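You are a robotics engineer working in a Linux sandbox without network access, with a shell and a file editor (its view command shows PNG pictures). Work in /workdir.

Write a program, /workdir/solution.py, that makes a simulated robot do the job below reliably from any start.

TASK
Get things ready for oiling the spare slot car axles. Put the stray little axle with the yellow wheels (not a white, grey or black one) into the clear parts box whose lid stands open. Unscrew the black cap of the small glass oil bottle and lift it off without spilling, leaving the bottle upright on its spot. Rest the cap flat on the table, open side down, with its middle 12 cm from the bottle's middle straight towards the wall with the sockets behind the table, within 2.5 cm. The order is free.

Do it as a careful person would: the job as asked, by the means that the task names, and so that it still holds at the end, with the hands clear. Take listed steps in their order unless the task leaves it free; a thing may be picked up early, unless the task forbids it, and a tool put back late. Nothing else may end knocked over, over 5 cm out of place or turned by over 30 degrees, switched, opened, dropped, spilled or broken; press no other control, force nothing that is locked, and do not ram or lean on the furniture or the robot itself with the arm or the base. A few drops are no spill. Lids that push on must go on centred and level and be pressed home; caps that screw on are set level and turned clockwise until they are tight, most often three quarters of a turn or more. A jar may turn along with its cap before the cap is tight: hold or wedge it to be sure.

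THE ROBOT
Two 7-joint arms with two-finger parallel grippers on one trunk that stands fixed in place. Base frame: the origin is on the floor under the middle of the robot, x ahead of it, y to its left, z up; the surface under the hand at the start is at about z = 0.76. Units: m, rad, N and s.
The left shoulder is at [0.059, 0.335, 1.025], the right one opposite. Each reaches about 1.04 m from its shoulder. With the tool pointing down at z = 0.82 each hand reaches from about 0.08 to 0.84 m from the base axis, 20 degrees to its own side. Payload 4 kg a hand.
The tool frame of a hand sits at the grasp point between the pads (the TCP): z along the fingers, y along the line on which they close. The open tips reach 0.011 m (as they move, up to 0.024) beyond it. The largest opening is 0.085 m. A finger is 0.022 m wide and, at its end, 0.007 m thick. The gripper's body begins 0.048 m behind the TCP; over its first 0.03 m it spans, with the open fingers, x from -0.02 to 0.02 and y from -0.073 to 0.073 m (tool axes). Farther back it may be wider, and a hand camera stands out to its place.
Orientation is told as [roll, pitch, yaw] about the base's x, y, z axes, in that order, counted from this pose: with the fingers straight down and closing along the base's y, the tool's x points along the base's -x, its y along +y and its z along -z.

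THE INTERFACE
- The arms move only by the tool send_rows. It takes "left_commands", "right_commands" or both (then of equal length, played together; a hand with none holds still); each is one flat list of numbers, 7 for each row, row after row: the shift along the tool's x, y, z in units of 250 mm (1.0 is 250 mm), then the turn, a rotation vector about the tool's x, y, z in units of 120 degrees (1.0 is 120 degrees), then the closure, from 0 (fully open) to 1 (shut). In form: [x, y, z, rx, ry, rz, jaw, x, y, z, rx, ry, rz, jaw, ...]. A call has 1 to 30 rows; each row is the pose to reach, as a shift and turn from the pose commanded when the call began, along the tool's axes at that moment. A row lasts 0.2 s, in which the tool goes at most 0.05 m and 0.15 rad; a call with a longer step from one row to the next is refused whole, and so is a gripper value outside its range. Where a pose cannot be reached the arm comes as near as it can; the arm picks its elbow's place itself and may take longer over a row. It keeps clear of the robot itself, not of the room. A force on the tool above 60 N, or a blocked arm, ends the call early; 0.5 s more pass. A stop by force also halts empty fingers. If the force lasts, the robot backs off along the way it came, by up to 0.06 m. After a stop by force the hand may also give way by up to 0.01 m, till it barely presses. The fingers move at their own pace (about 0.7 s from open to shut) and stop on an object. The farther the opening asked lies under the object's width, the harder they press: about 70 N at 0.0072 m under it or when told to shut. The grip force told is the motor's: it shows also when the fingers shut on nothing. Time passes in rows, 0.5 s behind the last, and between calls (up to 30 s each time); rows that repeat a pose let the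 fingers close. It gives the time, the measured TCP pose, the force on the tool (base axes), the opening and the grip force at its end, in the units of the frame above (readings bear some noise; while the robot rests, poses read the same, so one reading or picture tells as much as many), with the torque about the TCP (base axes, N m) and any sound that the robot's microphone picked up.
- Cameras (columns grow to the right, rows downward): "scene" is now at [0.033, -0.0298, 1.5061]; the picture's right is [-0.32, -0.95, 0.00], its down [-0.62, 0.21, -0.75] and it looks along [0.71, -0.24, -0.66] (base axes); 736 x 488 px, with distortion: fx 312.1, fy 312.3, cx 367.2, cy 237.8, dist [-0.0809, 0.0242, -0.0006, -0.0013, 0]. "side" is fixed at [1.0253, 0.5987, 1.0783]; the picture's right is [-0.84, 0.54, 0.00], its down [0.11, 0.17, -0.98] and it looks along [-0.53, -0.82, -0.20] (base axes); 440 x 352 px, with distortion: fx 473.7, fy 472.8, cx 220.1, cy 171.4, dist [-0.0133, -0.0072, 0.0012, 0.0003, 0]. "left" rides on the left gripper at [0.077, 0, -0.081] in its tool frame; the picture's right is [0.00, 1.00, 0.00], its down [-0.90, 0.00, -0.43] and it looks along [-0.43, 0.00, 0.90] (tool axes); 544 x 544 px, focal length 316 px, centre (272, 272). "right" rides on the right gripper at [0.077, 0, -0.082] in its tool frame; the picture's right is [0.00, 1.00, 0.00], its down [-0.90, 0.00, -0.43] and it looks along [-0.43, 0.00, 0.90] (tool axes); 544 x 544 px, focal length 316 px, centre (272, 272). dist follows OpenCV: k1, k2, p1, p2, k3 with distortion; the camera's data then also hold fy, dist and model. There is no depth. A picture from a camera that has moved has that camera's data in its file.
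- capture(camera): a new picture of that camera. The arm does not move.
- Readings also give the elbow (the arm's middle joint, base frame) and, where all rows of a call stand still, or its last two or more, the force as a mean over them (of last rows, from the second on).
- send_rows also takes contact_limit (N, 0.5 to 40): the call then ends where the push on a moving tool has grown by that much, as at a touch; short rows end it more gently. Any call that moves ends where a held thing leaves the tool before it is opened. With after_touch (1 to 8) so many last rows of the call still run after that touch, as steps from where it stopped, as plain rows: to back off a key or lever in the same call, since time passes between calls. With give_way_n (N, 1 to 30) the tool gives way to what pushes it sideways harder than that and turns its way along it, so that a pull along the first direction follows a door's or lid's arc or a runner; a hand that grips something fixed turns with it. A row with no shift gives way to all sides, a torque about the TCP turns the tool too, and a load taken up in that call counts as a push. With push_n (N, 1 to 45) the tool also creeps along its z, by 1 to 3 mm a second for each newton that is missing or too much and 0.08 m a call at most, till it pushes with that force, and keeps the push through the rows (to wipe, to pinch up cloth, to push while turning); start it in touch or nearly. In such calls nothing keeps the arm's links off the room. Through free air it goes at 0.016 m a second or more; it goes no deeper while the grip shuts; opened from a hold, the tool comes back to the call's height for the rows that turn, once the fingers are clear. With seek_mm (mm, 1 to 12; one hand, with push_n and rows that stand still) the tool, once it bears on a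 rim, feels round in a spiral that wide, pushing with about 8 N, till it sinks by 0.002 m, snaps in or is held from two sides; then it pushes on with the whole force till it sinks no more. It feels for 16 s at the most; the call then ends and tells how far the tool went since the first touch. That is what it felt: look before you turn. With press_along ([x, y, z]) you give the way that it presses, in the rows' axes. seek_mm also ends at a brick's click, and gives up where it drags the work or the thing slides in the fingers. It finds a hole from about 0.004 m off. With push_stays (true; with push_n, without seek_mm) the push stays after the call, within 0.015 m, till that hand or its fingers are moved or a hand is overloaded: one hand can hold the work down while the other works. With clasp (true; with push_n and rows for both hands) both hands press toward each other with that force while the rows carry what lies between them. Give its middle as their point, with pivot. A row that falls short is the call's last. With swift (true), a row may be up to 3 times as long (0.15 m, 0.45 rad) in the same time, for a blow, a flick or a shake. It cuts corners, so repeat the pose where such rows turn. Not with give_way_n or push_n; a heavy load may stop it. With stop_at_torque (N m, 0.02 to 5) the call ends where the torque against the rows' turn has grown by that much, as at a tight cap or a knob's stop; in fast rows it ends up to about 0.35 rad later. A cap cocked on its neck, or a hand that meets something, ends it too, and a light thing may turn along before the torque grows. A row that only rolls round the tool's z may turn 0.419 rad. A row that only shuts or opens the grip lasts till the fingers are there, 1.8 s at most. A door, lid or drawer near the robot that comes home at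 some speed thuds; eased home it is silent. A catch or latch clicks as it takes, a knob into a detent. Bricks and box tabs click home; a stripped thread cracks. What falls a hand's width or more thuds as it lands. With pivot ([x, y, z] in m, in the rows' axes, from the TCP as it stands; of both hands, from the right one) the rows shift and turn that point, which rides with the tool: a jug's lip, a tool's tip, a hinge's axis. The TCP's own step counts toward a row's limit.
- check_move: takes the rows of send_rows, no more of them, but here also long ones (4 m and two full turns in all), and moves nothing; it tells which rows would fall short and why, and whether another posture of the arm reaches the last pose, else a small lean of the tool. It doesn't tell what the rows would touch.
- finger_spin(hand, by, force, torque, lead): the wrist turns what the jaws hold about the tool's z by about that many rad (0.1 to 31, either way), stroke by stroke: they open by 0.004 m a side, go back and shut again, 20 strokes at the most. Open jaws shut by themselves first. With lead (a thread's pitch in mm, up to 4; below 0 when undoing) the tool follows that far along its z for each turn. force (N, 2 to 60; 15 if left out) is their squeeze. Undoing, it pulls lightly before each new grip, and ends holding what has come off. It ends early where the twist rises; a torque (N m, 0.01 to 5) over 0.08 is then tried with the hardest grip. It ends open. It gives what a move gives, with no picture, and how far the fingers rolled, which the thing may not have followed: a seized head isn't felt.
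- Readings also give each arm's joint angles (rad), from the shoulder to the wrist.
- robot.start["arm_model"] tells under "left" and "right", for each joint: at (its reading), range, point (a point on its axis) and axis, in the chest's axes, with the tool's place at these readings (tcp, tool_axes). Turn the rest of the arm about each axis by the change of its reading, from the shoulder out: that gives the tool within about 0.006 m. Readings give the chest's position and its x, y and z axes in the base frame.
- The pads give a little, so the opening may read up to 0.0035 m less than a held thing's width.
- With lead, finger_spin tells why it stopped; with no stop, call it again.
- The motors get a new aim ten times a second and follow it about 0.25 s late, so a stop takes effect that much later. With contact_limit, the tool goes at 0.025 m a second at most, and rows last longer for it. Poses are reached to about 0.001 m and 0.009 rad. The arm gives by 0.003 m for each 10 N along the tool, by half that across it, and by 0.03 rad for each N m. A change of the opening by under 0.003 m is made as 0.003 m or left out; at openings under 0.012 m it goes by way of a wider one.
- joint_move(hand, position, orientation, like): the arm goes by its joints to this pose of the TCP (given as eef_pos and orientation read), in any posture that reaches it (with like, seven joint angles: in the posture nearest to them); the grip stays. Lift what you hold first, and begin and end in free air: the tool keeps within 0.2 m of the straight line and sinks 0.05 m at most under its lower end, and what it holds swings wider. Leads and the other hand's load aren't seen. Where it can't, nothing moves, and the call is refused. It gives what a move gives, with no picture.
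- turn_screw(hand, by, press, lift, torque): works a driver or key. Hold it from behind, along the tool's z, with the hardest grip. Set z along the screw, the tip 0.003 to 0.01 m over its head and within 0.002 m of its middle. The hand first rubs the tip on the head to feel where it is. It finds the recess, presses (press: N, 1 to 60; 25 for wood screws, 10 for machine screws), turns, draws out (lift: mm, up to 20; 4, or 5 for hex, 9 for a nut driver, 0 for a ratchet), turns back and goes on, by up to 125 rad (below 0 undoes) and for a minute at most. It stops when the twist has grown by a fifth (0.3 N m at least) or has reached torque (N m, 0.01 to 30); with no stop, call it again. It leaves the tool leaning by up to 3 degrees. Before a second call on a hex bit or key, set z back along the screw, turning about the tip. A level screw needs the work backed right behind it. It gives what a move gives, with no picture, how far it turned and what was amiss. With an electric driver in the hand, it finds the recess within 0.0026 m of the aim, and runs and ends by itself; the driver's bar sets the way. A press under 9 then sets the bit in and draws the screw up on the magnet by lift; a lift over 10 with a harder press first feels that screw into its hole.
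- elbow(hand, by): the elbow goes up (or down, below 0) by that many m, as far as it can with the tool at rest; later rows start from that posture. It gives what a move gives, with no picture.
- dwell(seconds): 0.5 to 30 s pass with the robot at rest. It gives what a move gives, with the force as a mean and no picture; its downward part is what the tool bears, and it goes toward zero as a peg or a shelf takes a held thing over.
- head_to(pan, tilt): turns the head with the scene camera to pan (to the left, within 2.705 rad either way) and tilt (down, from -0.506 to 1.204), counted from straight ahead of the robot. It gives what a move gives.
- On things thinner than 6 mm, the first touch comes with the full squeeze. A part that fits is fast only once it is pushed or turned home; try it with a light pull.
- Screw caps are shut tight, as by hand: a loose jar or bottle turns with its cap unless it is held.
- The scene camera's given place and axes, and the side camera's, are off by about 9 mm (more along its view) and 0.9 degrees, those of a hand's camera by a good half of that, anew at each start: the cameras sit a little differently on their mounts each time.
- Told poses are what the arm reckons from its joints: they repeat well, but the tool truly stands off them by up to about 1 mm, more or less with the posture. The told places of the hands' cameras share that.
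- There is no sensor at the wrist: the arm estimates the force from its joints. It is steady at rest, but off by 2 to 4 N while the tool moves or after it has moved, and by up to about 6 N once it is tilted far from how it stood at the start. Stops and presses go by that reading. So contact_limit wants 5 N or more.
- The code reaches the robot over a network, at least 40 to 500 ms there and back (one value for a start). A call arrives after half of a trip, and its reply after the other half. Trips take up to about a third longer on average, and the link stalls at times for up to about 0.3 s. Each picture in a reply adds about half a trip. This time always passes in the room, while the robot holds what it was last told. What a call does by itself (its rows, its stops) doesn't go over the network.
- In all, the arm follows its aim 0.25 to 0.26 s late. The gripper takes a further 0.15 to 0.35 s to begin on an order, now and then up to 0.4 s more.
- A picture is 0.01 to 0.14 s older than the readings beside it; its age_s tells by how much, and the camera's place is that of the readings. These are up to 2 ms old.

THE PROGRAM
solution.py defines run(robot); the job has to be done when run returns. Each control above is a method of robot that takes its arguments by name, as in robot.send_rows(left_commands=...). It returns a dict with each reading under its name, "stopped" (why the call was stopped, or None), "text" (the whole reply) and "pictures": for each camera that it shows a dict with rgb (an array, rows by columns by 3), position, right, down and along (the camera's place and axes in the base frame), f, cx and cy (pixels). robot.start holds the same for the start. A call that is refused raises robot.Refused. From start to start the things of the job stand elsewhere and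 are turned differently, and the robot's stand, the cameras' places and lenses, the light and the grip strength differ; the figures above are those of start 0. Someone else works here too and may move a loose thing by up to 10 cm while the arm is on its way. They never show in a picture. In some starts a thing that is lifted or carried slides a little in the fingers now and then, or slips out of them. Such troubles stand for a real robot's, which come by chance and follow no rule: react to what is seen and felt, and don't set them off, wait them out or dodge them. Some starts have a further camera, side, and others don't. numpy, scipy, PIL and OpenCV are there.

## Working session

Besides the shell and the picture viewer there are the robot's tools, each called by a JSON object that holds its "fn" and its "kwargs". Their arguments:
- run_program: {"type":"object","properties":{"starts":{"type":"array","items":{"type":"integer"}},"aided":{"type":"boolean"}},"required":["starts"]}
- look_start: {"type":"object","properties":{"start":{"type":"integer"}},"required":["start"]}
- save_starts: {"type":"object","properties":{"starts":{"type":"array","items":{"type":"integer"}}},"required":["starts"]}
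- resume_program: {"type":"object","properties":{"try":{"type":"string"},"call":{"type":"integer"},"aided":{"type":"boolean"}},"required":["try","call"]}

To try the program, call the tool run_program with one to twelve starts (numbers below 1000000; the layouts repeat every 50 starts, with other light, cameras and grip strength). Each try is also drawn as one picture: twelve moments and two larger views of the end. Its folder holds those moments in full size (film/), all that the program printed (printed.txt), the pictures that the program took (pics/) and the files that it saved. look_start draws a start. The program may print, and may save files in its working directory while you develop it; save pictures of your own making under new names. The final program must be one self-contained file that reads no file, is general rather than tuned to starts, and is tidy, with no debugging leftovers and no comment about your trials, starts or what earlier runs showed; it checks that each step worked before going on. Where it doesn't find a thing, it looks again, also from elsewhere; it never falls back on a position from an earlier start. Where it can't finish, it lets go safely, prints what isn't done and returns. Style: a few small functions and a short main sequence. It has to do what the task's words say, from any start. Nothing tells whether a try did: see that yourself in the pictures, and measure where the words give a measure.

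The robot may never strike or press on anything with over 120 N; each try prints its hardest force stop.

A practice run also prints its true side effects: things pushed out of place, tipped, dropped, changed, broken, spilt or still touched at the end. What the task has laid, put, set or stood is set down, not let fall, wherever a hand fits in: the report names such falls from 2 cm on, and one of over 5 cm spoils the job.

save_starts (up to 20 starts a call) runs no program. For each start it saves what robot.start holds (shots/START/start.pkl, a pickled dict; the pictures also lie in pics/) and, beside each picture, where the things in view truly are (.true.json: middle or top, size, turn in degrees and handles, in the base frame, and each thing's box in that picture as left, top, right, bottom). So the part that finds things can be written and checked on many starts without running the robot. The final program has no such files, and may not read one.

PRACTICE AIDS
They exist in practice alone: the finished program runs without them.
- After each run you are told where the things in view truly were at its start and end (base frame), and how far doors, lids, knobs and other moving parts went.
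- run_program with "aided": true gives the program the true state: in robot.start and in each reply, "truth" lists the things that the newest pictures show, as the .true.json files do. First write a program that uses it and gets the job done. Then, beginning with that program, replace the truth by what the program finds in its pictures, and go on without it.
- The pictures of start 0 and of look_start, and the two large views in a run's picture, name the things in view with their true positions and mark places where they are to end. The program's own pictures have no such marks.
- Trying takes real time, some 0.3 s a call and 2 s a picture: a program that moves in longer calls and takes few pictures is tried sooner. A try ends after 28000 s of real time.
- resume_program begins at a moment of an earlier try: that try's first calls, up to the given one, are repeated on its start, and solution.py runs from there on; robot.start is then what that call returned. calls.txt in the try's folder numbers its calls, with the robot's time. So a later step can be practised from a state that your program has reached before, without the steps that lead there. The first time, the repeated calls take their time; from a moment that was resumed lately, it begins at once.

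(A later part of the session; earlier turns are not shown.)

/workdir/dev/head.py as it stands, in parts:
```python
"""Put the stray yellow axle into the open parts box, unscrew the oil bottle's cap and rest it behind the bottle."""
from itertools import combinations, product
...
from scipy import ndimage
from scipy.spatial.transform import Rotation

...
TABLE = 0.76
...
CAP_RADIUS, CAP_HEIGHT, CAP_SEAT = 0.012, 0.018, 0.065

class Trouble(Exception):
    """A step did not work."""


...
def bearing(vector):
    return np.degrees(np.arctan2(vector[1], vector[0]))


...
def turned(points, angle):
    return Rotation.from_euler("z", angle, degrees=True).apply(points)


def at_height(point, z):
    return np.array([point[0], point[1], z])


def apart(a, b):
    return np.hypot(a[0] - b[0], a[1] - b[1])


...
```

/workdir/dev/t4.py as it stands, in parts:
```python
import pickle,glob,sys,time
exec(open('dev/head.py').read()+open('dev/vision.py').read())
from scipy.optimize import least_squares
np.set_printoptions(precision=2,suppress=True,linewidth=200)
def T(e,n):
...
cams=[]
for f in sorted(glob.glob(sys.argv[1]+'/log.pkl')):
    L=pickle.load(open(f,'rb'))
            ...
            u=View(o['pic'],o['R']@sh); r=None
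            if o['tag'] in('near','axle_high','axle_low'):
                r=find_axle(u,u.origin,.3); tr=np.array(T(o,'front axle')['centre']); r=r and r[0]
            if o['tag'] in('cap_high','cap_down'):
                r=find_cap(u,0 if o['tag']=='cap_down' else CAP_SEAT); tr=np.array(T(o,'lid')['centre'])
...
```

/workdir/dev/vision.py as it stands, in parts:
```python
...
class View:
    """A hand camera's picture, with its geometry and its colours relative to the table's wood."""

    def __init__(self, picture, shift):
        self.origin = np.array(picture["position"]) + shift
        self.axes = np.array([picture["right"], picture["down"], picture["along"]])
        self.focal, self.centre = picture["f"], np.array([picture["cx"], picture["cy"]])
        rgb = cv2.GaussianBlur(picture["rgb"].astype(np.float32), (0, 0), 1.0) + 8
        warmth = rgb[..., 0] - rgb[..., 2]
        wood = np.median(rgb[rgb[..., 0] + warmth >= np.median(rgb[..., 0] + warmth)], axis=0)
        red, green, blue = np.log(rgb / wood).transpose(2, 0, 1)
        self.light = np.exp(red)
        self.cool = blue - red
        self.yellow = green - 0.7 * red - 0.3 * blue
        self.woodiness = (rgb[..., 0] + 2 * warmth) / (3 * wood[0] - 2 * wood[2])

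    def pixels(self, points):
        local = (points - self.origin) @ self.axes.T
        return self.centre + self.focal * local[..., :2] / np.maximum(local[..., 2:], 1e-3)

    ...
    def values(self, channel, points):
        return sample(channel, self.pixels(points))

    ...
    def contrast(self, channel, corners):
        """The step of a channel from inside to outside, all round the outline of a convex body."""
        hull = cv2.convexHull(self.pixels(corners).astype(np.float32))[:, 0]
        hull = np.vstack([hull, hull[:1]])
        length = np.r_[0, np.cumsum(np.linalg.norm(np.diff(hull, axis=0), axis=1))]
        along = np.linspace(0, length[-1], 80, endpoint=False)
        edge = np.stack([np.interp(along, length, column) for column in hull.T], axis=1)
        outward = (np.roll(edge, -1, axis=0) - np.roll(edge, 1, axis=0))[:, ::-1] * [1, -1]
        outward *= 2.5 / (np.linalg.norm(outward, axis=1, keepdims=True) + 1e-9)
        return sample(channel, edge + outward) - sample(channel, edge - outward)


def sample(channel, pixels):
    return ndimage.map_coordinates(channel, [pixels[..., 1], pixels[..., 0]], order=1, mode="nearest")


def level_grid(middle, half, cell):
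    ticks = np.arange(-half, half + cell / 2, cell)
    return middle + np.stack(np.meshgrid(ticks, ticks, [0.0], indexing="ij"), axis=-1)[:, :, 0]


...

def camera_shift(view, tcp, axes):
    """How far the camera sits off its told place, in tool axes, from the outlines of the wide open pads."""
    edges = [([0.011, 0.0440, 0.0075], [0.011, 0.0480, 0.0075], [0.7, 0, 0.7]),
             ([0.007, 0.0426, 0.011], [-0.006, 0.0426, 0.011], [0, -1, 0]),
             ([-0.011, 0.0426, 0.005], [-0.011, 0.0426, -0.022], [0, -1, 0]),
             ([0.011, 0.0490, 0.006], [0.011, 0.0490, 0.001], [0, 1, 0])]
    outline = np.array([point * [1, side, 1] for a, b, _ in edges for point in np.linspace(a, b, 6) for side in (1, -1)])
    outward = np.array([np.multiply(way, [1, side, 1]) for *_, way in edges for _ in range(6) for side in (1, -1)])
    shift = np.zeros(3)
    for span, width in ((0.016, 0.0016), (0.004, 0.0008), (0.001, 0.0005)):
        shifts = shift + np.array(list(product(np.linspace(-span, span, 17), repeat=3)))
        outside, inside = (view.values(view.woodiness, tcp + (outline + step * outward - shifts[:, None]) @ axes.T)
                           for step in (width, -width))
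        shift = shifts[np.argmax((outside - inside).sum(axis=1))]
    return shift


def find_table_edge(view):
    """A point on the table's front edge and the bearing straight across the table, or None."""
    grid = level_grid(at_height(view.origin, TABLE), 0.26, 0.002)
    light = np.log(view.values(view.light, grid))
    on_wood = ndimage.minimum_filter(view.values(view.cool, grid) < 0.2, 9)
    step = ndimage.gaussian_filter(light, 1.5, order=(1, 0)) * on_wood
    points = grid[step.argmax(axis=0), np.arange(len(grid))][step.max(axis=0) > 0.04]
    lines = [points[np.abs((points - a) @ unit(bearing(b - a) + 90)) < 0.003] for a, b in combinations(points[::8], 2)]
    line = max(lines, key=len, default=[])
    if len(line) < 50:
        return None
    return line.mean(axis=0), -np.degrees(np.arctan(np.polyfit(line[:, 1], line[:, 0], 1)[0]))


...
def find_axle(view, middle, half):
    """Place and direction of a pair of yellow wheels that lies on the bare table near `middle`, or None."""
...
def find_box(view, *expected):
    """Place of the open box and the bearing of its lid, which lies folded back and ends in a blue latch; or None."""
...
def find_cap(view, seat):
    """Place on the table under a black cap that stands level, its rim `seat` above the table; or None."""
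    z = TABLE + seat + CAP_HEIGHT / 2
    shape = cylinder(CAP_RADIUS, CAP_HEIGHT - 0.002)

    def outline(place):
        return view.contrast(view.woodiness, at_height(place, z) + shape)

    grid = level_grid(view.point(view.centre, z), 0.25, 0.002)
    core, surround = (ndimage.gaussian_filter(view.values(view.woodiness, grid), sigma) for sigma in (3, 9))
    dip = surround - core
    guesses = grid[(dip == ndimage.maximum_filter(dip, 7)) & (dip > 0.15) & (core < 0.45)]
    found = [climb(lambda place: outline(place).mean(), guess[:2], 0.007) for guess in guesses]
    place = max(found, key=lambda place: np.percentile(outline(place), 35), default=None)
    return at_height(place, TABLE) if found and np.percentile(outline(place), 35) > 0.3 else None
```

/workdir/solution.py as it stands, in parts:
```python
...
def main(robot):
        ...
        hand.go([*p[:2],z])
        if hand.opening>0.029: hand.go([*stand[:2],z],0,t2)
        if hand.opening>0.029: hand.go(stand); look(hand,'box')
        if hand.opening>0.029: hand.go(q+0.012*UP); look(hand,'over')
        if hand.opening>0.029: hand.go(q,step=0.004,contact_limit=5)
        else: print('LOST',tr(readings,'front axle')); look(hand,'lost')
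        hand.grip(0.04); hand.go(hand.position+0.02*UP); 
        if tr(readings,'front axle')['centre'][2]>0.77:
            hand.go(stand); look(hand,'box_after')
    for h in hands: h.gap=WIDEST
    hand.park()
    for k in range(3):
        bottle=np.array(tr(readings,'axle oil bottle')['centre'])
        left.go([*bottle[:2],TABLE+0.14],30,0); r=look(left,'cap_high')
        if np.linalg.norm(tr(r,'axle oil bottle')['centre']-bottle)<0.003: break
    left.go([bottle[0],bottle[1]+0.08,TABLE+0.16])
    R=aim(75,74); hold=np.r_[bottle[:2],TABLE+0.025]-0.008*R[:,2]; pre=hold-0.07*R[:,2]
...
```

```bash
cd /workdir; python3 - <<'E'
s=open('dev/vision.py').read()
s=s.replace('''    def __init__(self, picture, shift):
        self.origin = np.array(picture["position"]) + shift
        self.axes = np.array([picture["right"], picture["down"], picture["along"]])
''','''    def __init__(self, picture, mount):
        self.told_origin = np.array(picture["position"])
        self.told_axes = np.array([picture["right"], picture["down"], picture["along"]])
        self.remount(mount)
''')
s=s.replace('''    def pixels(self, points):''','''    def remount(self, mount):
        """Allow for how the camera sits off its told pose: a shift and a rotation vector in its own axes."""
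        self.origin = self.told_origin + mount[:3] @ self.told_axes
        self.axes = Rotation.from_rotvec(mount[3:]).as_matrix() @ self.told_axes

    def pixels(self, points):''')
a=s.index('def camera_shift'); b=s.index('def find_table_edge')
s=s[:a]+'''def find_mount(view, tcp, axes):
    """How the camera sits on its mount, from the outlines of the wide open pads against the table."""
    rows = [[point * mirror, (b - a) * mirror, outward * mirror] for a, b, outward in PAD_EDGES
            for point in np.linspace(a, b, 6) for mirror in ([1, 1, 1], [1, -1, 1])]
    outline, along, outward = np.transpose(rows, (1, 0, 2)) @ axes.T
    outline += tcp
    shift = np.zeros(3)
    for span, width in ((0.02, 0.0016), (0.004, 0.0008)):
        shifts = shift + np.array(list(product(np.linspace(-span, span, 19), repeat=3)))
        outside, inside = (view.values(view.woodiness, outline + step * outward - shifts[:, None]) for step in (width, -width))
        shift = shifts[np.argmax((outside - inside).sum(axis=1))]

    edge = view.pixels(outline - shift)
    normal = perpendicular(view.pixels(outline - shift + 0.1 * along) - edge)
    normal *= np.sign(((view.pixels(outline - shift + 0.001 * outward) - edge) * normal).sum(axis=1, keepdims=True))
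    steps = np.arange(-7, 7, 0.1)[:, None]
    profiles = sample(view.woodiness, edge[:, None] + normal[:, None] * steps)
    edge += normal * steps[ndimage.gaussian_filter1d(profiles, 8, order=1).argmax(axis=1)]

    def misfit(mount):
        view.remount(mount)
        return np.r_[((view.pixels(outline) - edge) * normal).sum(axis=1) / 0.5, mount[:3] / 0.006, mount[3:] / 0.006]

    return least_squares(misfit, np.r_[view.axes @ shift, 0, 0, 0], loss="soft_l1", x_scale=0.001).x


'''+s[b:]
s=s.replace('''        outward = (np.roll(edge, -1, axis=0) - np.roll(edge, 1, axis=0))[:, ::-1] * [1, -1]
        outward *= 2.5 / (np.linalg.norm(outward, axis=1, keepdims=True) + 1e-9)
''','''        outward = 2.5 * perpendicular(np.roll(edge, -1, axis=0) - np.roll(edge, 1, axis=0))
''')
s=s.replace('''def level_grid(''','''def perpendicular(ways):
    return ways[:, ::-1] * [1, -1] / (np.linalg.norm(ways, axis=1, keepdims=True) + 1e-9)


def level_grid(''')
open('dev/vision.py','w').write(s)
s=open('dev/head.py').read()
s=s.replace('from scipy.spatial','from scipy.optimize import least_squares\nfrom scipy.spatial')
s=s.replace('''

class Trouble''','''
# Edges of an open pad that its hand's camera sees against the table: from, to and outward, in tool axes.
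PAD_EDGES = np.array([[[0.011, 0.0440, 0.0075], [0.011, 0.0480, 0.0075], [0.7, 0, 0.7]],
                      [[0.007, 0.0426, 0.011], [-0.006, 0.0426, 0.011], [0, -1, 0]],
                      [[-0.011, 0.0426, 0.005], [-0.011, 0.0426, -0.022], [0, -1, 0]],
                      [[0.011, 0.0490, 0.007], [0.011, 0.0490, 0.003], [0, 1, 0]]])


class Trouble''')
open('dev/head.py','w').write(s)
E
cat > dev/t2.py <<'E'
import pickle,glob,sys,time,collections
src=open('dev/head.py').read()+open('dev/vision.py').read()
src=src.replace("    place = max(found, key=lambda place: np.percentile(outline(place), 35)","    CAND[:]=[(p,outline(p)) for p in found]\n    place = max(found, key=lambda place: np.percentile(outline(place), 35)")
CAND=[]
exec(src)
np.set_printoptions(precision=1,suppress=True,linewidth=200)
def T(e,n):
    c=[t for t in e['truth'] if t['name']==n]; return c[0] if c else None
E=collections.defaultdict(list); S=collections.defaultdict(list)
for f in sorted(glob.glob(sys.argv[1]+'/log.pkl')):
    L=pickle.load(open(f,'rb')); sh={}
    for e in L[:2]: sh[e['hand']]=find_mount(View(e['pic'],np.zeros(6)),e['p'],e['R'])
    for e in L:
        v=View(e['pic'],sh[e['hand']]); tag=e['tag']
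        h=bearing(e['R'][:,0]); add=lambda k,d:E[k].append(turned(d,-h)[:2]*1000)
        if tag in('near','axle_high','axle_low'):
            r=find_axle(v,v.origin+[.1*(tag=='near'),0,0],.3); t=T(e,'front axle')
            if r: add('ax '+tag,r[0]-t['centre'])
        if tag in('far','box','box_after'):
            t=T(e,'parts box'); r=find_box(v,*([] if tag=='far' else [(at_height(t['centre'],TABLE)+[.005,0,0],1)]))
            if r: add('bx '+tag,r[0]-t['centre']-[.001,.003,0])
        r=find_cap(v,0 if tag=='cap_down' else CAP_SEAT); t=T(e,'lid')
        if tag in('far','near','cap_high','side','cap_low','cap_down','axle_high'):
          for p,o in CAND:
            ok=apart(p,t['centre'])<.008
            S[tag,ok].append([np.percentile(o,35),np.median(o),np.clip(o,0,.4).mean()/.4])
            if ok: add('cap '+tag,at_height(p,0)-t['centre'])
for k,d in sorted(E.items()): d=np.array(d); print(k,len(d),'mean',d.mean(0),'sd',d.std(0),'max',np.abs(d).max(0))
np.set_printoptions(precision=2)
for k,d in sorted(S.items()): d=np.array(d); print(k,len(d),np.sort(d[:,2])[:6] if k[1] else np.sort(d[:,2])[-6:])
E
python3 dev/t2.py 'runs/007_*'
```

```text
ax axle_high 8 mean [0.3 0.5] sd [0.9 1.2] max [2.  2.2]
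ax axle_low 8 mean [0.2 0.3] sd [0.9 1.2] max [1.8 1.8]
ax near 14 mean [0.4 0.5] sd [0.9 0.9] max [2.  1.8]
bx box 7 mean [ 0.1 -0.2] sd [0.6 1.3] max [1.1 2.6]
bx box_after 7 mean [-0.   0.2] sd [0.7 0.7] max [1.2 1.4]
bx far 15 mean [1.9 0.6] sd [0.8 1.4] max [3.2 2.8]
cap axle_high 5 mean [-0.5 -0.2] sd [0.6 0.7] max [1.6 1.5]
cap cap_down 6 mean [ 0.4 -0.6] sd [0.4 0.6] max [0.9 1.5]
cap cap_high 7 mean [-0.1 -0.1] sd [0.6 0.6] max [1.1 0.8]
cap cap_low 5 mean [-0.7 -0.1] sd [0.8 0.3] max [2.  0.6]
cap far 8 mean [ 0.8 -0. ] sd [0.8 0.6] max [2.1 1. ]
cap near 11 mean [-0.7  0. ] sd [0.8 0.8] max [2.3 1.4]
cap side 7 mean [0.1 0.1] sd [1.2 1.1] max [2.  1.9]
('axle_high', np.False_) 115 [0.47 0.48 0.48 0.48 0.49 0.51]
('axle_high', np.True_) 5 [0.38 0.66 0.7  0.88 0.93]
('cap_down', np.False_) 59 [0.44 0.44 0.45 0.47 0.53 0.56]
('cap_down', np.True_) 6 [0.8  0.81 0.82 0.83 0.84 0.84]
('cap_high', np.False_) 49 [0.4  0.41 0.41 0.41 0.43 0.46]
('cap_high', np.True_) 7 [0.71 0.71 0.72 0.72 0.74 0.75]
('cap_low', np.False_) 60 [0.35 0.36 0.36 0.36 0.38 0.42]
('cap_low', np.True_) 5 [0.29 0.3  0.33 0.35 0.36]
('far', np.False_) 457 [0.73 0.73 0.74 0.75 0.77 0.83]
('far', np.True_) 8 [0.37 0.41 0.61 0.63 0.65 0.68]
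('near', np.False_) 153 [0.53 0.54 0.54 0.55 0.55 0.56]
('near', np.True_) 11 [0.49 0.74 0.82 0.89 0.9  0.91]
('side', np.False_) 226 [0.67 0.68 0.69 0.71 0.72 0.72]
('side', np.True_) 7 [0.79 0.84 0.89 0.9  0.91 0.91]
```

```bash
cd /workdir && ls . dev runs | head -100 && cat dev/head.py && cat dev/vision.py
```

```text
.:
dev
pics
runs
shots
solution.py
start0

dev:
base.py
head.py
ik.py
m.png
m0.png
m1.png
mont.py
motion.py
show.py
summ.py
t1.py
t2.py
t3.py
t4.py
vision.py

runs:
003_start0
004_start0
005_start0
006_start0
006_start1
006_start3
007_start11
007_start17
007_start18
007_start2
007_start26
007_start28
007_start39
007_start7
"""Put the stray yellow axle into the open parts box, unscrew the oil bottle's cap and rest it behind the bottle."""
from itertools import combinations, product

import cv2
import numpy as np
from scipy import ndimage
from scipy.optimize import least_squares
from scipy.spatial.transform import Rotation

# Lengths are in metres and angles in degrees.
TABLE = 0.76
UP = np.array([0.0, 0.0, 1.0])

AXLE_LENGTH, WHEEL_SPACING, WHEEL_RADIUS = 0.032, 0.026, 0.004
BOX_DEPTH, BOX_LENGTH, BOX_HEIGHT = 0.063, 0.129, 0.021
LATCH_DISTANCE, LATCH_HEIGHT = 0.101, 0.025
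AXLE_COMPARTMENT = np.array([0.015, 0.034, 0.0])
BOTTLE_RADIUS, BOTTLE_HEIGHT = 0.016, 0.08
CAP_RADIUS, CAP_HEIGHT, CAP_SEAT = 0.012, 0.018, 0.065

# Edges of an open pad that its hand's camera sees against the table: from, to and outward, in tool axes.
PAD_EDGES = np.array([[[0.011, 0.0440, 0.0075], [0.011, 0.0480, 0.0075], [0.7, 0, 0.7]],
                      [[0.007, 0.0426, 0.011], [-0.006, 0.0426, 0.011], [0, -1, 0]],
                      [[-0.011, 0.0426, 0.005], [-0.011, 0.0426, -0.022], [0, -1, 0]],
                      [[0.011, 0.0490, 0.007], [0.011, 0.0490, 0.003], [0, 1, 0]]])


class Trouble(Exception):
    """A step did not work."""


def unit(angle):
    return np.array([np.cos(np.radians(angle)), np.sin(np.radians(angle)), 0.0])


def bearing(vector):
    return np.degrees(np.arctan2(vector[1], vector[0]))


def wrap(angle, period=360):
    return (angle + period / 2) % period - period / 2


def turned(points, angle):
    return Rotation.from_euler("z", angle, degrees=True).apply(points)


def at_height(point, z):
    return np.array([point[0], point[1], z])


def apart(a, b):
    return np.hypot(a[0] - b[0], a[1] - b[1])


def tool_axes(orientation):
    return Rotation.from_euler("xyz", orientation).as_matrix() @ np.diag([-1.0, 1.0, -1.0])


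def aim(heading, tilt):
    """Tool axes with the camera's side facing `heading` and the fingers tilted that way from straight down."""
    return tool_axes(np.radians([0, tilt, heading + 180]))


# ---------------------------------------------------------------- seeing

class View:
    """A hand camera's picture, with its geometry and its colours relative to the table's wood."""

    def __init__(self, picture, mount):
        self.told_origin = np.array(picture["position"])
        self.told_axes = np.array([picture["right"], picture["down"], picture["along"]])
        self.remount(mount)
        self.focal, self.centre = picture["f"], np.array([picture["cx"], picture["cy"]])
        rgb = cv2.GaussianBlur(picture["rgb"].astype(np.float32), (0, 0), 1.0) + 8
        warmth = rgb[..., 0] - rgb[..., 2]
        wood = np.median(rgb[rgb[..., 0] + warmth >= np.median(rgb[..., 0] + warmth)], axis=0)
        red, green, blue = np.log(rgb / wood).transpose(2, 0, 1)
        self.light = np.exp(red)
        self.cool = blue - red
        self.yellow = green - 0.7 * red - 0.3 * blue
        self.woodiness = (rgb[..., 0] + 2 * warmth) / (3 * wood[0] - 2 * wood[2])

    def remount(self, mount):
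        """Allow for how the camera sits off its told pose: a shift and a rotation vector in its own axes."""
        self.origin = self.told_origin + mount[:3] @ self.told_axes
        self.axes = Rotation.from_rotvec(mount[3:]).as_matrix() @ self.told_axes

    def pixels(self, points):
        local = (points - self.origin) @ self.axes.T
        return self.centre + self.focal * local[..., :2] / np.maximum(local[..., 2:], 1e-3)

    def point(self, pixel, z):
        ray = np.r_[(pixel - self.centre) / self.focal, 1] @ self.axes
        return self.origin + ray * (z - self.origin[2]) / ray[2]

    def values(self, channel, points):
        return sample(channel, self.pixels(points))

    def blobs(self, mask, z, smallest, largest):
        """Places, taken at height z, of the patches of a mask whose diameter lies between the limits."""
        mask = cv2.morphologyEx(mask.astype(np.uint8), cv2.MORPH_OPEN, np.ones((5, 5)))
        _, _, stats, middles = cv2.connectedComponentsWithStats(mask)
        for area, middle in zip(stats[1:, cv2.CC_STAT_AREA], middles[1:]):
            place = self.point(middle, z)
            if smallest < np.sqrt(4 * area / np.pi) * ((place - self.origin) @ self.axes[2]) / self.focal < largest:
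                yield place

    def contrast(self, channel, corners):
        """The step of a channel from inside to outside, all round the outline of a convex body."""
        hull = cv2.convexHull(self.pixels(corners).astype(np.float32))[:, 0]
        hull = np.vstack([hull, hull[:1]])
        length = np.r_[0, np.cumsum(np.linalg.norm(np.diff(hull, axis=0), axis=1))]
        along = np.linspace(0, length[-1], 80, endpoint=False)
        edge = np.stack([np.interp(along, length, column) for column in hull.T], axis=1)
        outward = 2.5 * perpendicular(np.roll(edge, -1, axis=0) - np.roll(edge, 1, axis=0))
        return sample(channel, edge + outward) - sample(channel, edge - outward)


def sample(channel, pixels):
    return ndimage.map_coordinates(channel, [pixels[..., 1], pixels[..., 0]], order=1, mode="nearest")


def perpendicular(ways):
    return ways[:, ::-1] * [1, -1] / (np.linalg.norm(ways, axis=1, keepdims=True) + 1e-9)


def level_grid(middle, half, cell):
    ticks = np.arange(-half, half + cell / 2, cell)
    return middle + np.stack(np.meshgrid(ticks, ticks, [0.0], indexing="ij"), axis=-1)[:, :, 0]


def climb(score, guess, spans, rounds=5):
    """The parameters near a guess with the highest score, by ever finer grids."""
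    grid = np.array(list(product(np.linspace(-1, 1, 5), repeat=len(guess)))) * spans
    for k in range(rounds):
        guess = max(guess + grid / 2.2 ** k, key=score)
    return guess


def find_mount(view, tcp, axes):
    """How the camera sits on its mount, from the outlines of the wide open pads against the table."""
    rows = [[point * mirror, (b - a) * mirror, outward * mirror] for a, b, outward in PAD_EDGES
            for point in np.linspace(a, b, 6) for mirror in ([1, 1, 1], [1, -1, 1])]
    outline, along, outward = np.transpose(rows, (1, 0, 2)) @ axes.T
    outline += tcp
    shift = np.zeros(3)
    for span, width in ((0.02, 0.0016), (0.004, 0.0008)):
        shifts = shift + np.array(list(product(np.linspace(-span, span, 19), repeat=3)))
        outside, inside = (view.values(view.woodiness, outline + step * outward - shifts[:, None]) for step in (width, -width))
        shift = shifts[np.argmax((outside - inside).sum(axis=1))]

    edge = view.pixels(outline - shift)
    normal = perpendicular(view.pixels(outline - shift + 0.1 * along) - edge)
    normal *= np.sign(((view.pixels(outline - shift + 0.001 * outward) - edge) * normal).sum(axis=1, keepdims=True))
    steps = np.arange(-7, 7, 0.1)[:, None]
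    profiles = sample(view.woodiness, edge[:, None] + normal[:, None] * steps)
    edge += normal * steps[ndimage.gaussian_filter1d(profiles, 8, order=1).argmax(axis=1)]

    def misfit(mount):
        view.remount(mount)
        return np.r_[((view.pixels(outline) - edge) * normal).sum(axis=1) / 0.5, mount[:3] / 0.006, mount[3:] / 0.006]

    return least_squares(misfit, np.r_[view.axes @ shift, 0, 0, 0], loss="soft_l1", x_scale=0.001).x


def find_table_edge(view):
    """A point on the table's front edge and the bearing straight across the table, or None."""
    grid = level_grid(at_height(view.origin, TABLE), 0.26, 0.002)
    light = np.log(view.values(view.light, grid))
    on_wood = ndimage.minimum_filter(view.values(view.cool, grid) < 0.2, 9)
    step = ndimage.gaussian_filter(light, 1.5, order=(1, 0)) * on_wood
    points = grid[step.argmax(axis=0), np.arange(len(grid))][step.max(axis=0) > 0.04]
    lines = [points[np.abs((points - a) @ unit(bearing(b - a) + 90)) < 0.003] for a, b in combinations(points[::8], 2)]
    line = max(lines, key=len, default=[])
    if len(line) < 50:
        return None
    return line.mean(axis=0), -np.degrees(np.arctan(np.polyfit(line[:, 1], line[:, 0], 1)[0]))


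def yellow_spots(yellow, grid):
    """Places and strengths of the wheel-sized peaks of a yellowness map with 1 mm cells."""
    smooth = ndimage.gaussian_filter(yellow, 1.5)
    ring = [np.roll(smooth, np.round(9 * unit(a)[:2]).astype(int), axis=(0, 1)) for a in range(0, 360, 45)]
    strength = smooth - np.sort(ring, axis=0)[-3]
    for i, j in np.argwhere((smooth == ndimage.maximum_filter(smooth, 9)) & (strength > 0.018)):
        near = np.s_[max(i - 6, 0):i + 7, max(j - 6, 0):j + 7]
        weight = np.clip(smooth[near] - smooth[i, j] + 0.6 * strength[i, j], 0, 0.3 * strength[i, j])
        yield np.tensordot(weight, grid[near]) / weight.sum(), strength[i, j]


def find_axle(view, middle, half):
    """Place and direction of a pair of yellow wheels that lies on the bare table near `middle`, or None."""
    grid = level_grid(at_height(middle, TABLE + WHEEL_RADIUS), half, 0.001)
    bare = ((np.abs(view.cool) < 0.25) & (np.abs(view.yellow) < 0.04) & (view.light > 0.4)).astype(np.float32)
    wheel = ((view.cool < 0.25) & (view.yellow < 0.2) & (view.light > 0.35)).astype(np.float32)
    around = np.array([unit(a) for a in range(0, 360, 10)]) * [0.024, 0.011, 0]
    spots = [spot for spot in yellow_spots(view.values(view.yellow, grid), grid) if view.values(wheel, spot[0][None]) > 0.5]
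    pairs = []
    for (a, strength_a), (b, strength_b) in combinations(spots, 2):
        misfit = abs(apart(a, b) - WHEEL_SPACING)
        if misfit < 0.003:
            place, direction = (a + b) / 2, bearing(b - a)
            free = view.values(bare, place + turned(around, direction)).mean()
            if free > 0.55:
                pairs.append((min(strength_a, strength_b, 0.06) * free ** 2 - 5 * misfit, place, direction))
    return max(pairs, key=lambda pair: pair[0])[1:] if pairs else None


def find_box(view, *expected):
    """Place of the open box and the bearing of its lid, which lies folded back and ends in a blue latch; or None."""
    corners = np.array(list(product([-0.5, 0.5], [-0.5, 0.5], [0, 1]))) * [BOX_DEPTH, BOX_LENGTH, BOX_HEIGHT]
    inside = level_grid(0.8 * UP, 0.4, 0.1).reshape(-1, 3) * [BOX_DEPTH, BOX_LENGTH, BOX_HEIGHT]
    warm = -np.clip(view.cool, 0, 0.4)

    def filled(middle, angle):
        tray, lid = (view.values(view.woodiness, middle + turned(inside + [x, 0, 0], angle)) for x in (0, BOX_DEPTH))
        return np.percentile(lid, 20) - np.percentile(tray, 80)

    def outline(pose):
        return view.contrast(warm, at_height(pose, TABLE) + turned(corners, pose[2])).mean()

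    latches = view.blobs((view.cool > 0.8) & (view.light < 0.3), TABLE + LATCH_HEIGHT, 0.008, 0.028)
    guesses = [max(((at_height(latch, TABLE) - LATCH_DISTANCE * unit(a), a) for a in range(-180, 180, 3)),
                   key=lambda guess: filled(*guess)) for latch in latches]
    found = [climb(outline, np.r_[middle[:2], angle], [0.008, 0.008, 4])
             for middle, angle in [*guesses, *expected] if filled(middle, angle) > 0.2]
    pose = max(found, key=outline, default=None)
    return (at_height(pose, TABLE), pose[2]) if found and outline(pose) > 0.08 else None


def cylinder(radius, height):
    return np.array([radius * unit(a) + z * UP for a in range(0, 360, 15) for z in (-height / 2, height / 2)])


def find_cap(view, seat):
    """Place on the table under a black cap that stands level, its rim `seat` above the table; or None."""
    z = TABLE + seat + CAP_HEIGHT / 2
    shape = cylinder(CAP_RADIUS, CAP_HEIGHT - 0.002)

    def outline(place):
        return view.contrast(view.woodiness, at_height(place, z) + shape)

    grid = level_grid(view.point(view.centre, z), 0.25, 0.002)
    core, surround = (ndimage.gaussian_filter(view.values(view.woodiness, grid), sigma) for sigma in (3, 9))
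    dip = surround - core
    guesses = grid[(dip == ndimage.maximum_filter(dip, 7)) & (dip > 0.15) & (core < 0.45)]
    found = [climb(lambda place: outline(place).mean(), guess[:2], 0.007) for guess in guesses]
    place = max(found, key=lambda place: np.percentile(outline(place), 35), default=None)
    return at_height(place, TABLE) if found and np.percentile(outline(place), 35) > 0.3 else None
```

```bash
cd /workdir && cat solution.py
```

```text
import cv2
import numpy as np
from scipy import ndimage
from scipy.optimize import least_squares
from scipy.spatial.transform import Rotation

TABLE = 0.76
SIDES = {"left": 1, "right": -1}
UP = np.array([0.0, 0.0, 1.0])
WIDEST = 0.085
SAFE_Z = TABLE + 0.13

HAND_BOXES = np.array([
    [[-0.011, -0.031, -0.020], [0.011, 0.031, 0.024]],
    [[-0.020, -0.048, -0.048], [0.020, 0.048, -0.015]],
    [[-0.020, -0.070, -0.080], [0.020, 0.070, -0.040]],
    [[-0.045, -0.048, -0.330], [0.075, 0.048, -0.072]],
    [[0.040, -0.025, -0.120], [0.105, 0.025, -0.065]]])


class Trouble(Exception):
    pass


def unit(degrees):
    return np.array([np.cos(np.radians(degrees)), np.sin(np.radians(degrees)), 0.0])


def wrap(degrees, period=360):
    return (degrees + period / 2) % period - period / 2


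def tool_axes(orientation):
    return Rotation.from_euler("xyz", orientation).as_matrix() @ np.diag([-1.0, 1.0, -1.0])


def aim(heading, tilt):
    return tool_axes(np.radians([0, tilt, heading + 180]))


class Hand:
    def __init__(self, robot, name, readings):
        self.robot, self.name, self.readings = robot, name, readings
        self.side = SIDES[name]
        self.gap = WIDEST
        yaw = np.degrees(readings[name + "_orientation"][2])
        self.heading, self.tilt = yaw - 180 * self.side, 0.0
        model = robot.start["arm_model"][name]
        shoulder, elbow, wrist = np.array(model["point"])[[1, 3, 5]]
        self.shoulder = shoulder + readings["chest position"]
        self.arm_length = np.linalg.norm(elbow - shoulder) + np.linalg.norm(wrist - elbow)
        self.hand_length = np.linalg.norm(model["tcp"] - wrist)

    position = property(lambda self: np.array(self.readings[self.name + "_eef_pos"]))
    axes = property(lambda self: tool_axes(self.readings[self.name + "_orientation"]))
    opening = property(lambda self: self.readings[self.name + "_opening"])

    def call(self, control, **arguments):
        reply = getattr(self.robot, control)(**arguments)
        self.readings.update(reply)
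        return reply

    def slack(self, position, heading, tilt):
        wrist = position - self.hand_length * aim(heading, tilt)[:, 2]
        return self.arm_length - np.linalg.norm(wrist - self.shoulder)

    def play(self, steps, **options):
        closure = 1 - self.gap / WIDEST
        rows = [[*shift / 0.25, *turn / np.radians(120), closure] for shift, turn in steps]
        return self.call("send_rows", **{self.name + "_commands": np.ravel(rows).tolist()}, **options)["stopped"]

    def grip(self, gap):
        self.gap = gap
        self.play([(np.zeros(3), np.zeros(3))] * 2)

    def go(self, position, heading=None, tilt=None, step=0.035, **options):
        begin = np.r_[self.position, self.heading, self.tilt]
        end = np.r_[position, begin[3] if heading is None else heading, begin[4] if tilt is None else tilt]
        way = end - begin
        count = int(max(np.linalg.norm(way[:3]) / step, np.linalg.norm(way[3:]) / 7)) + 1
        poses = np.linspace(begin, end, count + 1)[1:]
        for part in np.array_split(poses, count // 29 + 1):
            here, axes = self.position, self.axes
            steps = [(axes.T @ (pose[:3] - here), Rotation.from_matrix(axes.T @ aim(*pose[3:])).as_rotvec())
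                     for pose in [*part, part[-1]]]
            stopped = self.play(steps, **options)
            self.heading, self.tilt = part[-1, 3:]
            _, tilt, yaw = np.degrees(self.readings[self.name + "_orientation"])
            lag = np.array([wrap(yaw + 180 - self.heading), tilt - self.tilt])
            if np.abs(lag).max() > 1.0:
                self.heading, self.tilt = part[-1, 3:] + lag
            if stopped:
                return stopped
        return None

    def rise(self, z=SAFE_Z):
        if self.position[2] < z - 0.005:
            self.go([*self.position[:2], z])

    def park(self):
        self.rise()
        self.go([0.38, 0.42 * self.side, TABLE + 0.22], 0, 20)


def clearance(position, heading, tilt, bottle):
    column = np.array([[*bottle[:2], z] for z in np.linspace(TABLE, TABLE + 0.075, 9)])
    local = ((column - position) @ aim(heading, tilt))[:, None]
    outside = np.maximum(np.maximum(HAND_BOXES[:, 0] - local, local - HAND_BOXES[:, 1]), 0)
    return np.linalg.norm(outside, axis=2).min() - 0.016


def pinch_point(tilt):
    sin, cos = np.sin(np.radians(tilt)), np.cos(np.radians(tilt))
    inset = min(0.006, 0.002 / max(sin, 1e-6))
    return np.array([inset - 0.011, 0.0, 0.0235 - (0.0034 - inset * sin) / cos])


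def plan_pinch(hands, axle, direction, bottle):
    plans = []
    for hand in hands:
        out = axle - hand.shoulder
        outward = np.degrees(np.arctan2(out[1], out[0]))
        for heading in outward + wrap(direction + np.array([90, -90]) - outward):
            for tilt in range(0, 51, 10):
                position = axle - aim(heading, tilt) @ pinch_point(tilt)
                slack = min(hand.slack(np.r_[position[:2], z], heading, tilt) for z in (position[2], SAFE_Z))
                room = clearance(position, heading, tilt, bottle)
                if slack > 0.01 and room > 0.003 and abs(heading - outward) < 135:
                    cost = (tilt + 0.15 * abs(heading - outward) + 100 * np.linalg.norm(out)
                            + 2500 * max(0, 0.02 - room) + 500 * max(0, 0.04 - slack))
                    plans.append((cost, hand, position, heading, tilt))
    if not plans:
        raise Trouble("no hand can take the axle where it lies")
    return min(plans, key=lambda plan: plan[0])[1:]

import pickle
LOG=[]; LAST={}
def tr(r,name):
    c=[t for t in r.get("truth",[]) if t["name"]==name]
    return c[0] if c else None
_call=Hand.call
def call(self,control,**kw):
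    r=_call(self,control,**kw)
    n=self.name
    if control!='capture':
        with open('log.txt','a') as f: print(r['time_s'],control,n,r[n+'_eef_pos'],r[n+'_orientation'],r[n+'_contact_force'],r[n+'_opening'],r[n+'_finger_force'],r[n+'_joint angles'],r['stopped'],file=f)
        if r['stopped'] and 'as much as' not in r['stopped']: print(r['time_s'],n,r['stopped'][:90])
    for nm in ('front axle','parts box','axle oil bottle'):
        t=tr(r,nm)
        if t:
            if nm in LAST and np.linalg.norm(np.subtract(t['centre'],LAST[nm]))>0.004 and not (nm=='front axle' and self.gap<0.03): print('MOVED',self.readings['time_s'],nm,LAST[nm],t['centre'],t['yaw'],n,self.position)
            LAST[nm]=t['centre']
    return r
Hand.call=call
def look(hand,tag):
    r=hand.call("capture",camera=hand.name)
    LOG.append(dict(tag=tag,hand=hand.name,pic=r['pictures'][hand.name],p=hand.position,R=hand.axes,opening=hand.opening,truth=r['truth']))
    return r

def run(robot):
    try: main(robot)
    finally: pickle.dump(LOG,open('log.pkl','wb'))

def main(robot):
    readings=dict(robot.start)
    left,right=hands=[Hand(robot,n,readings) for n in SIDES]
    for h in hands:
        h.go([0.62,0.14*h.side,0.97],0,35); look(h,'far')
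    for h in hands:
        h.go([0.40,0.17*h.side,0.97],0,35); r=look(h,'near')
    for attempt in range(4):
        bottle=np.array(tr(readings,'axle oil bottle')['centre'])
        t=tr(readings,'front axle'); axle=np.array(t['centre'])
        if axle[2]>0.77: break
        hand,p,heading,tilt=plan_pinch(hands,axle,t['yaw'],bottle)
        print(hand.name,round(heading),tilt)
        (left if hand is right else right).park()
        hand.rise(); hand.gap=0.046
        hand.go([*p[:2],SAFE_Z],heading,tilt); look(hand,'axle_high')
        hand.go(p+0.035*UP); r=look(hand,'axle_low')
        if np.linalg.norm(tr(r,'front axle')['centre']-axle)>0.003: continue
        hand.go(p,step=0.012); hand.grip(0.027)
        if abs(hand.opening-0.032)>0.003: print('missed',hand.opening); hand.grip(0.046); continue
        held=pinch_point(tilt)
        spot=np.array(tr(r,'parts box')['centre'])+[0.016,0.037,0.019]
        t2=next(t for t in range(20,70,5) if hand.slack(spot+0.02*UP-aim(0,t)@held,0,t)>0.02)
        q=spot-aim(0,t2)@held
        stand=q+[-0.065,0,0.012]
        for z in (stand[2],TABLE+0.09,SAFE_Z):
            way=np.linspace([*p[:2],z,heading,tilt],[*stand[:2],z,0,t2],25)
            if min(clearance(w[:3],*w[3:],bottle) for w in way)>0.012: break
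        hand.go([*p[:2],z])
        if hand.opening>0.029: hand.go([*stand[:2],z],0,t2)
        if hand.opening>0.029: hand.go(stand); look(hand,'box')
        if hand.opening>0.029: hand.go(q+0.012*UP); look(hand,'over')
        if hand.opening>0.029: hand.go(q,step=0.004,contact_limit=5)
        else: print('LOST',tr(readings,'front axle')); look(hand,'lost')
        hand.grip(0.04); hand.go(hand.position+0.02*UP); 
        if tr(readings,'front axle')['centre'][2]>0.77:
            hand.go(stand); look(hand,'box_after')
    for h in hands: h.gap=WIDEST
    hand.park()
    for k in range(3):
        bottle=np.array(tr(readings,'axle oil bottle')['centre'])
        left.go([*bottle[:2],TABLE+0.14],30,0); r=look(left,'cap_high')
        if np.linalg.norm(tr(r,'axle oil bottle')['centre']-bottle)<0.003: break
    left.go([bottle[0],bottle[1]+0.08,TABLE+0.16])
    R=aim(75,74); hold=np.r_[bottle[:2],TABLE+0.025]-0.008*R[:,2]; pre=hold-0.07*R[:,2]
    right.call('joint_move',hand='right',position=(pre+[0,-0.05,0.14]).tolist(),orientation=np.radians([0,74,75-180]).tolist(),like=[0,.9,-.4,2,.3,-1.2,.4]); right.heading,right.tilt=75,74
    right.go(pre); look(right,'side')
    right.go(hold,step=0.015); right.grip(0.038); right.grip(0.022)
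    left.gap=0.045
    left.go([*bottle[:2],TABLE+0.13],30,0); r=look(left,'cap_low')
    c=np.array(tr(r,'lid')['centre'])
    left.go([*c[:2],TABLE+0.092],step=0.012)
    r=left.call("finger_spin",hand="left",by=-20,force=30,torque=1.5,lead=-3)
    print(r['fingers rolled'],r['strokes'],left.position,left.opening,tr(r,'lid')['centre'])
    left.heading+=wrap(np.degrees(r['left_orientation'][2])+180-left.heading); left.gap=0.018
    left.go(left.position+0.018*UP,step=0.008); look(left,'cap_up'); look(right,'cap_up_side')
    goal=np.r_[bottle[:2],TABLE]+[0.12,0,0]
    left.go(np.r_[goal[:2]-[0.04,0],left.position[2]],20)
    left.go(goal+0.04*UP,0); look(left,'cap_held')
    left.go(goal+0.02*UP,step=0.002,contact_limit=5); print('down',left.position)
    left.grip(0.04); left.go(goal+0.07*UP); look(left,'cap_down')
    right.grip(0.045); right.grip(0.07); right.go(pre,step=0.015); look(right,'side_after'); right.rise()
    left.go(goal+[-0.03,0.1,0.14]); 
```

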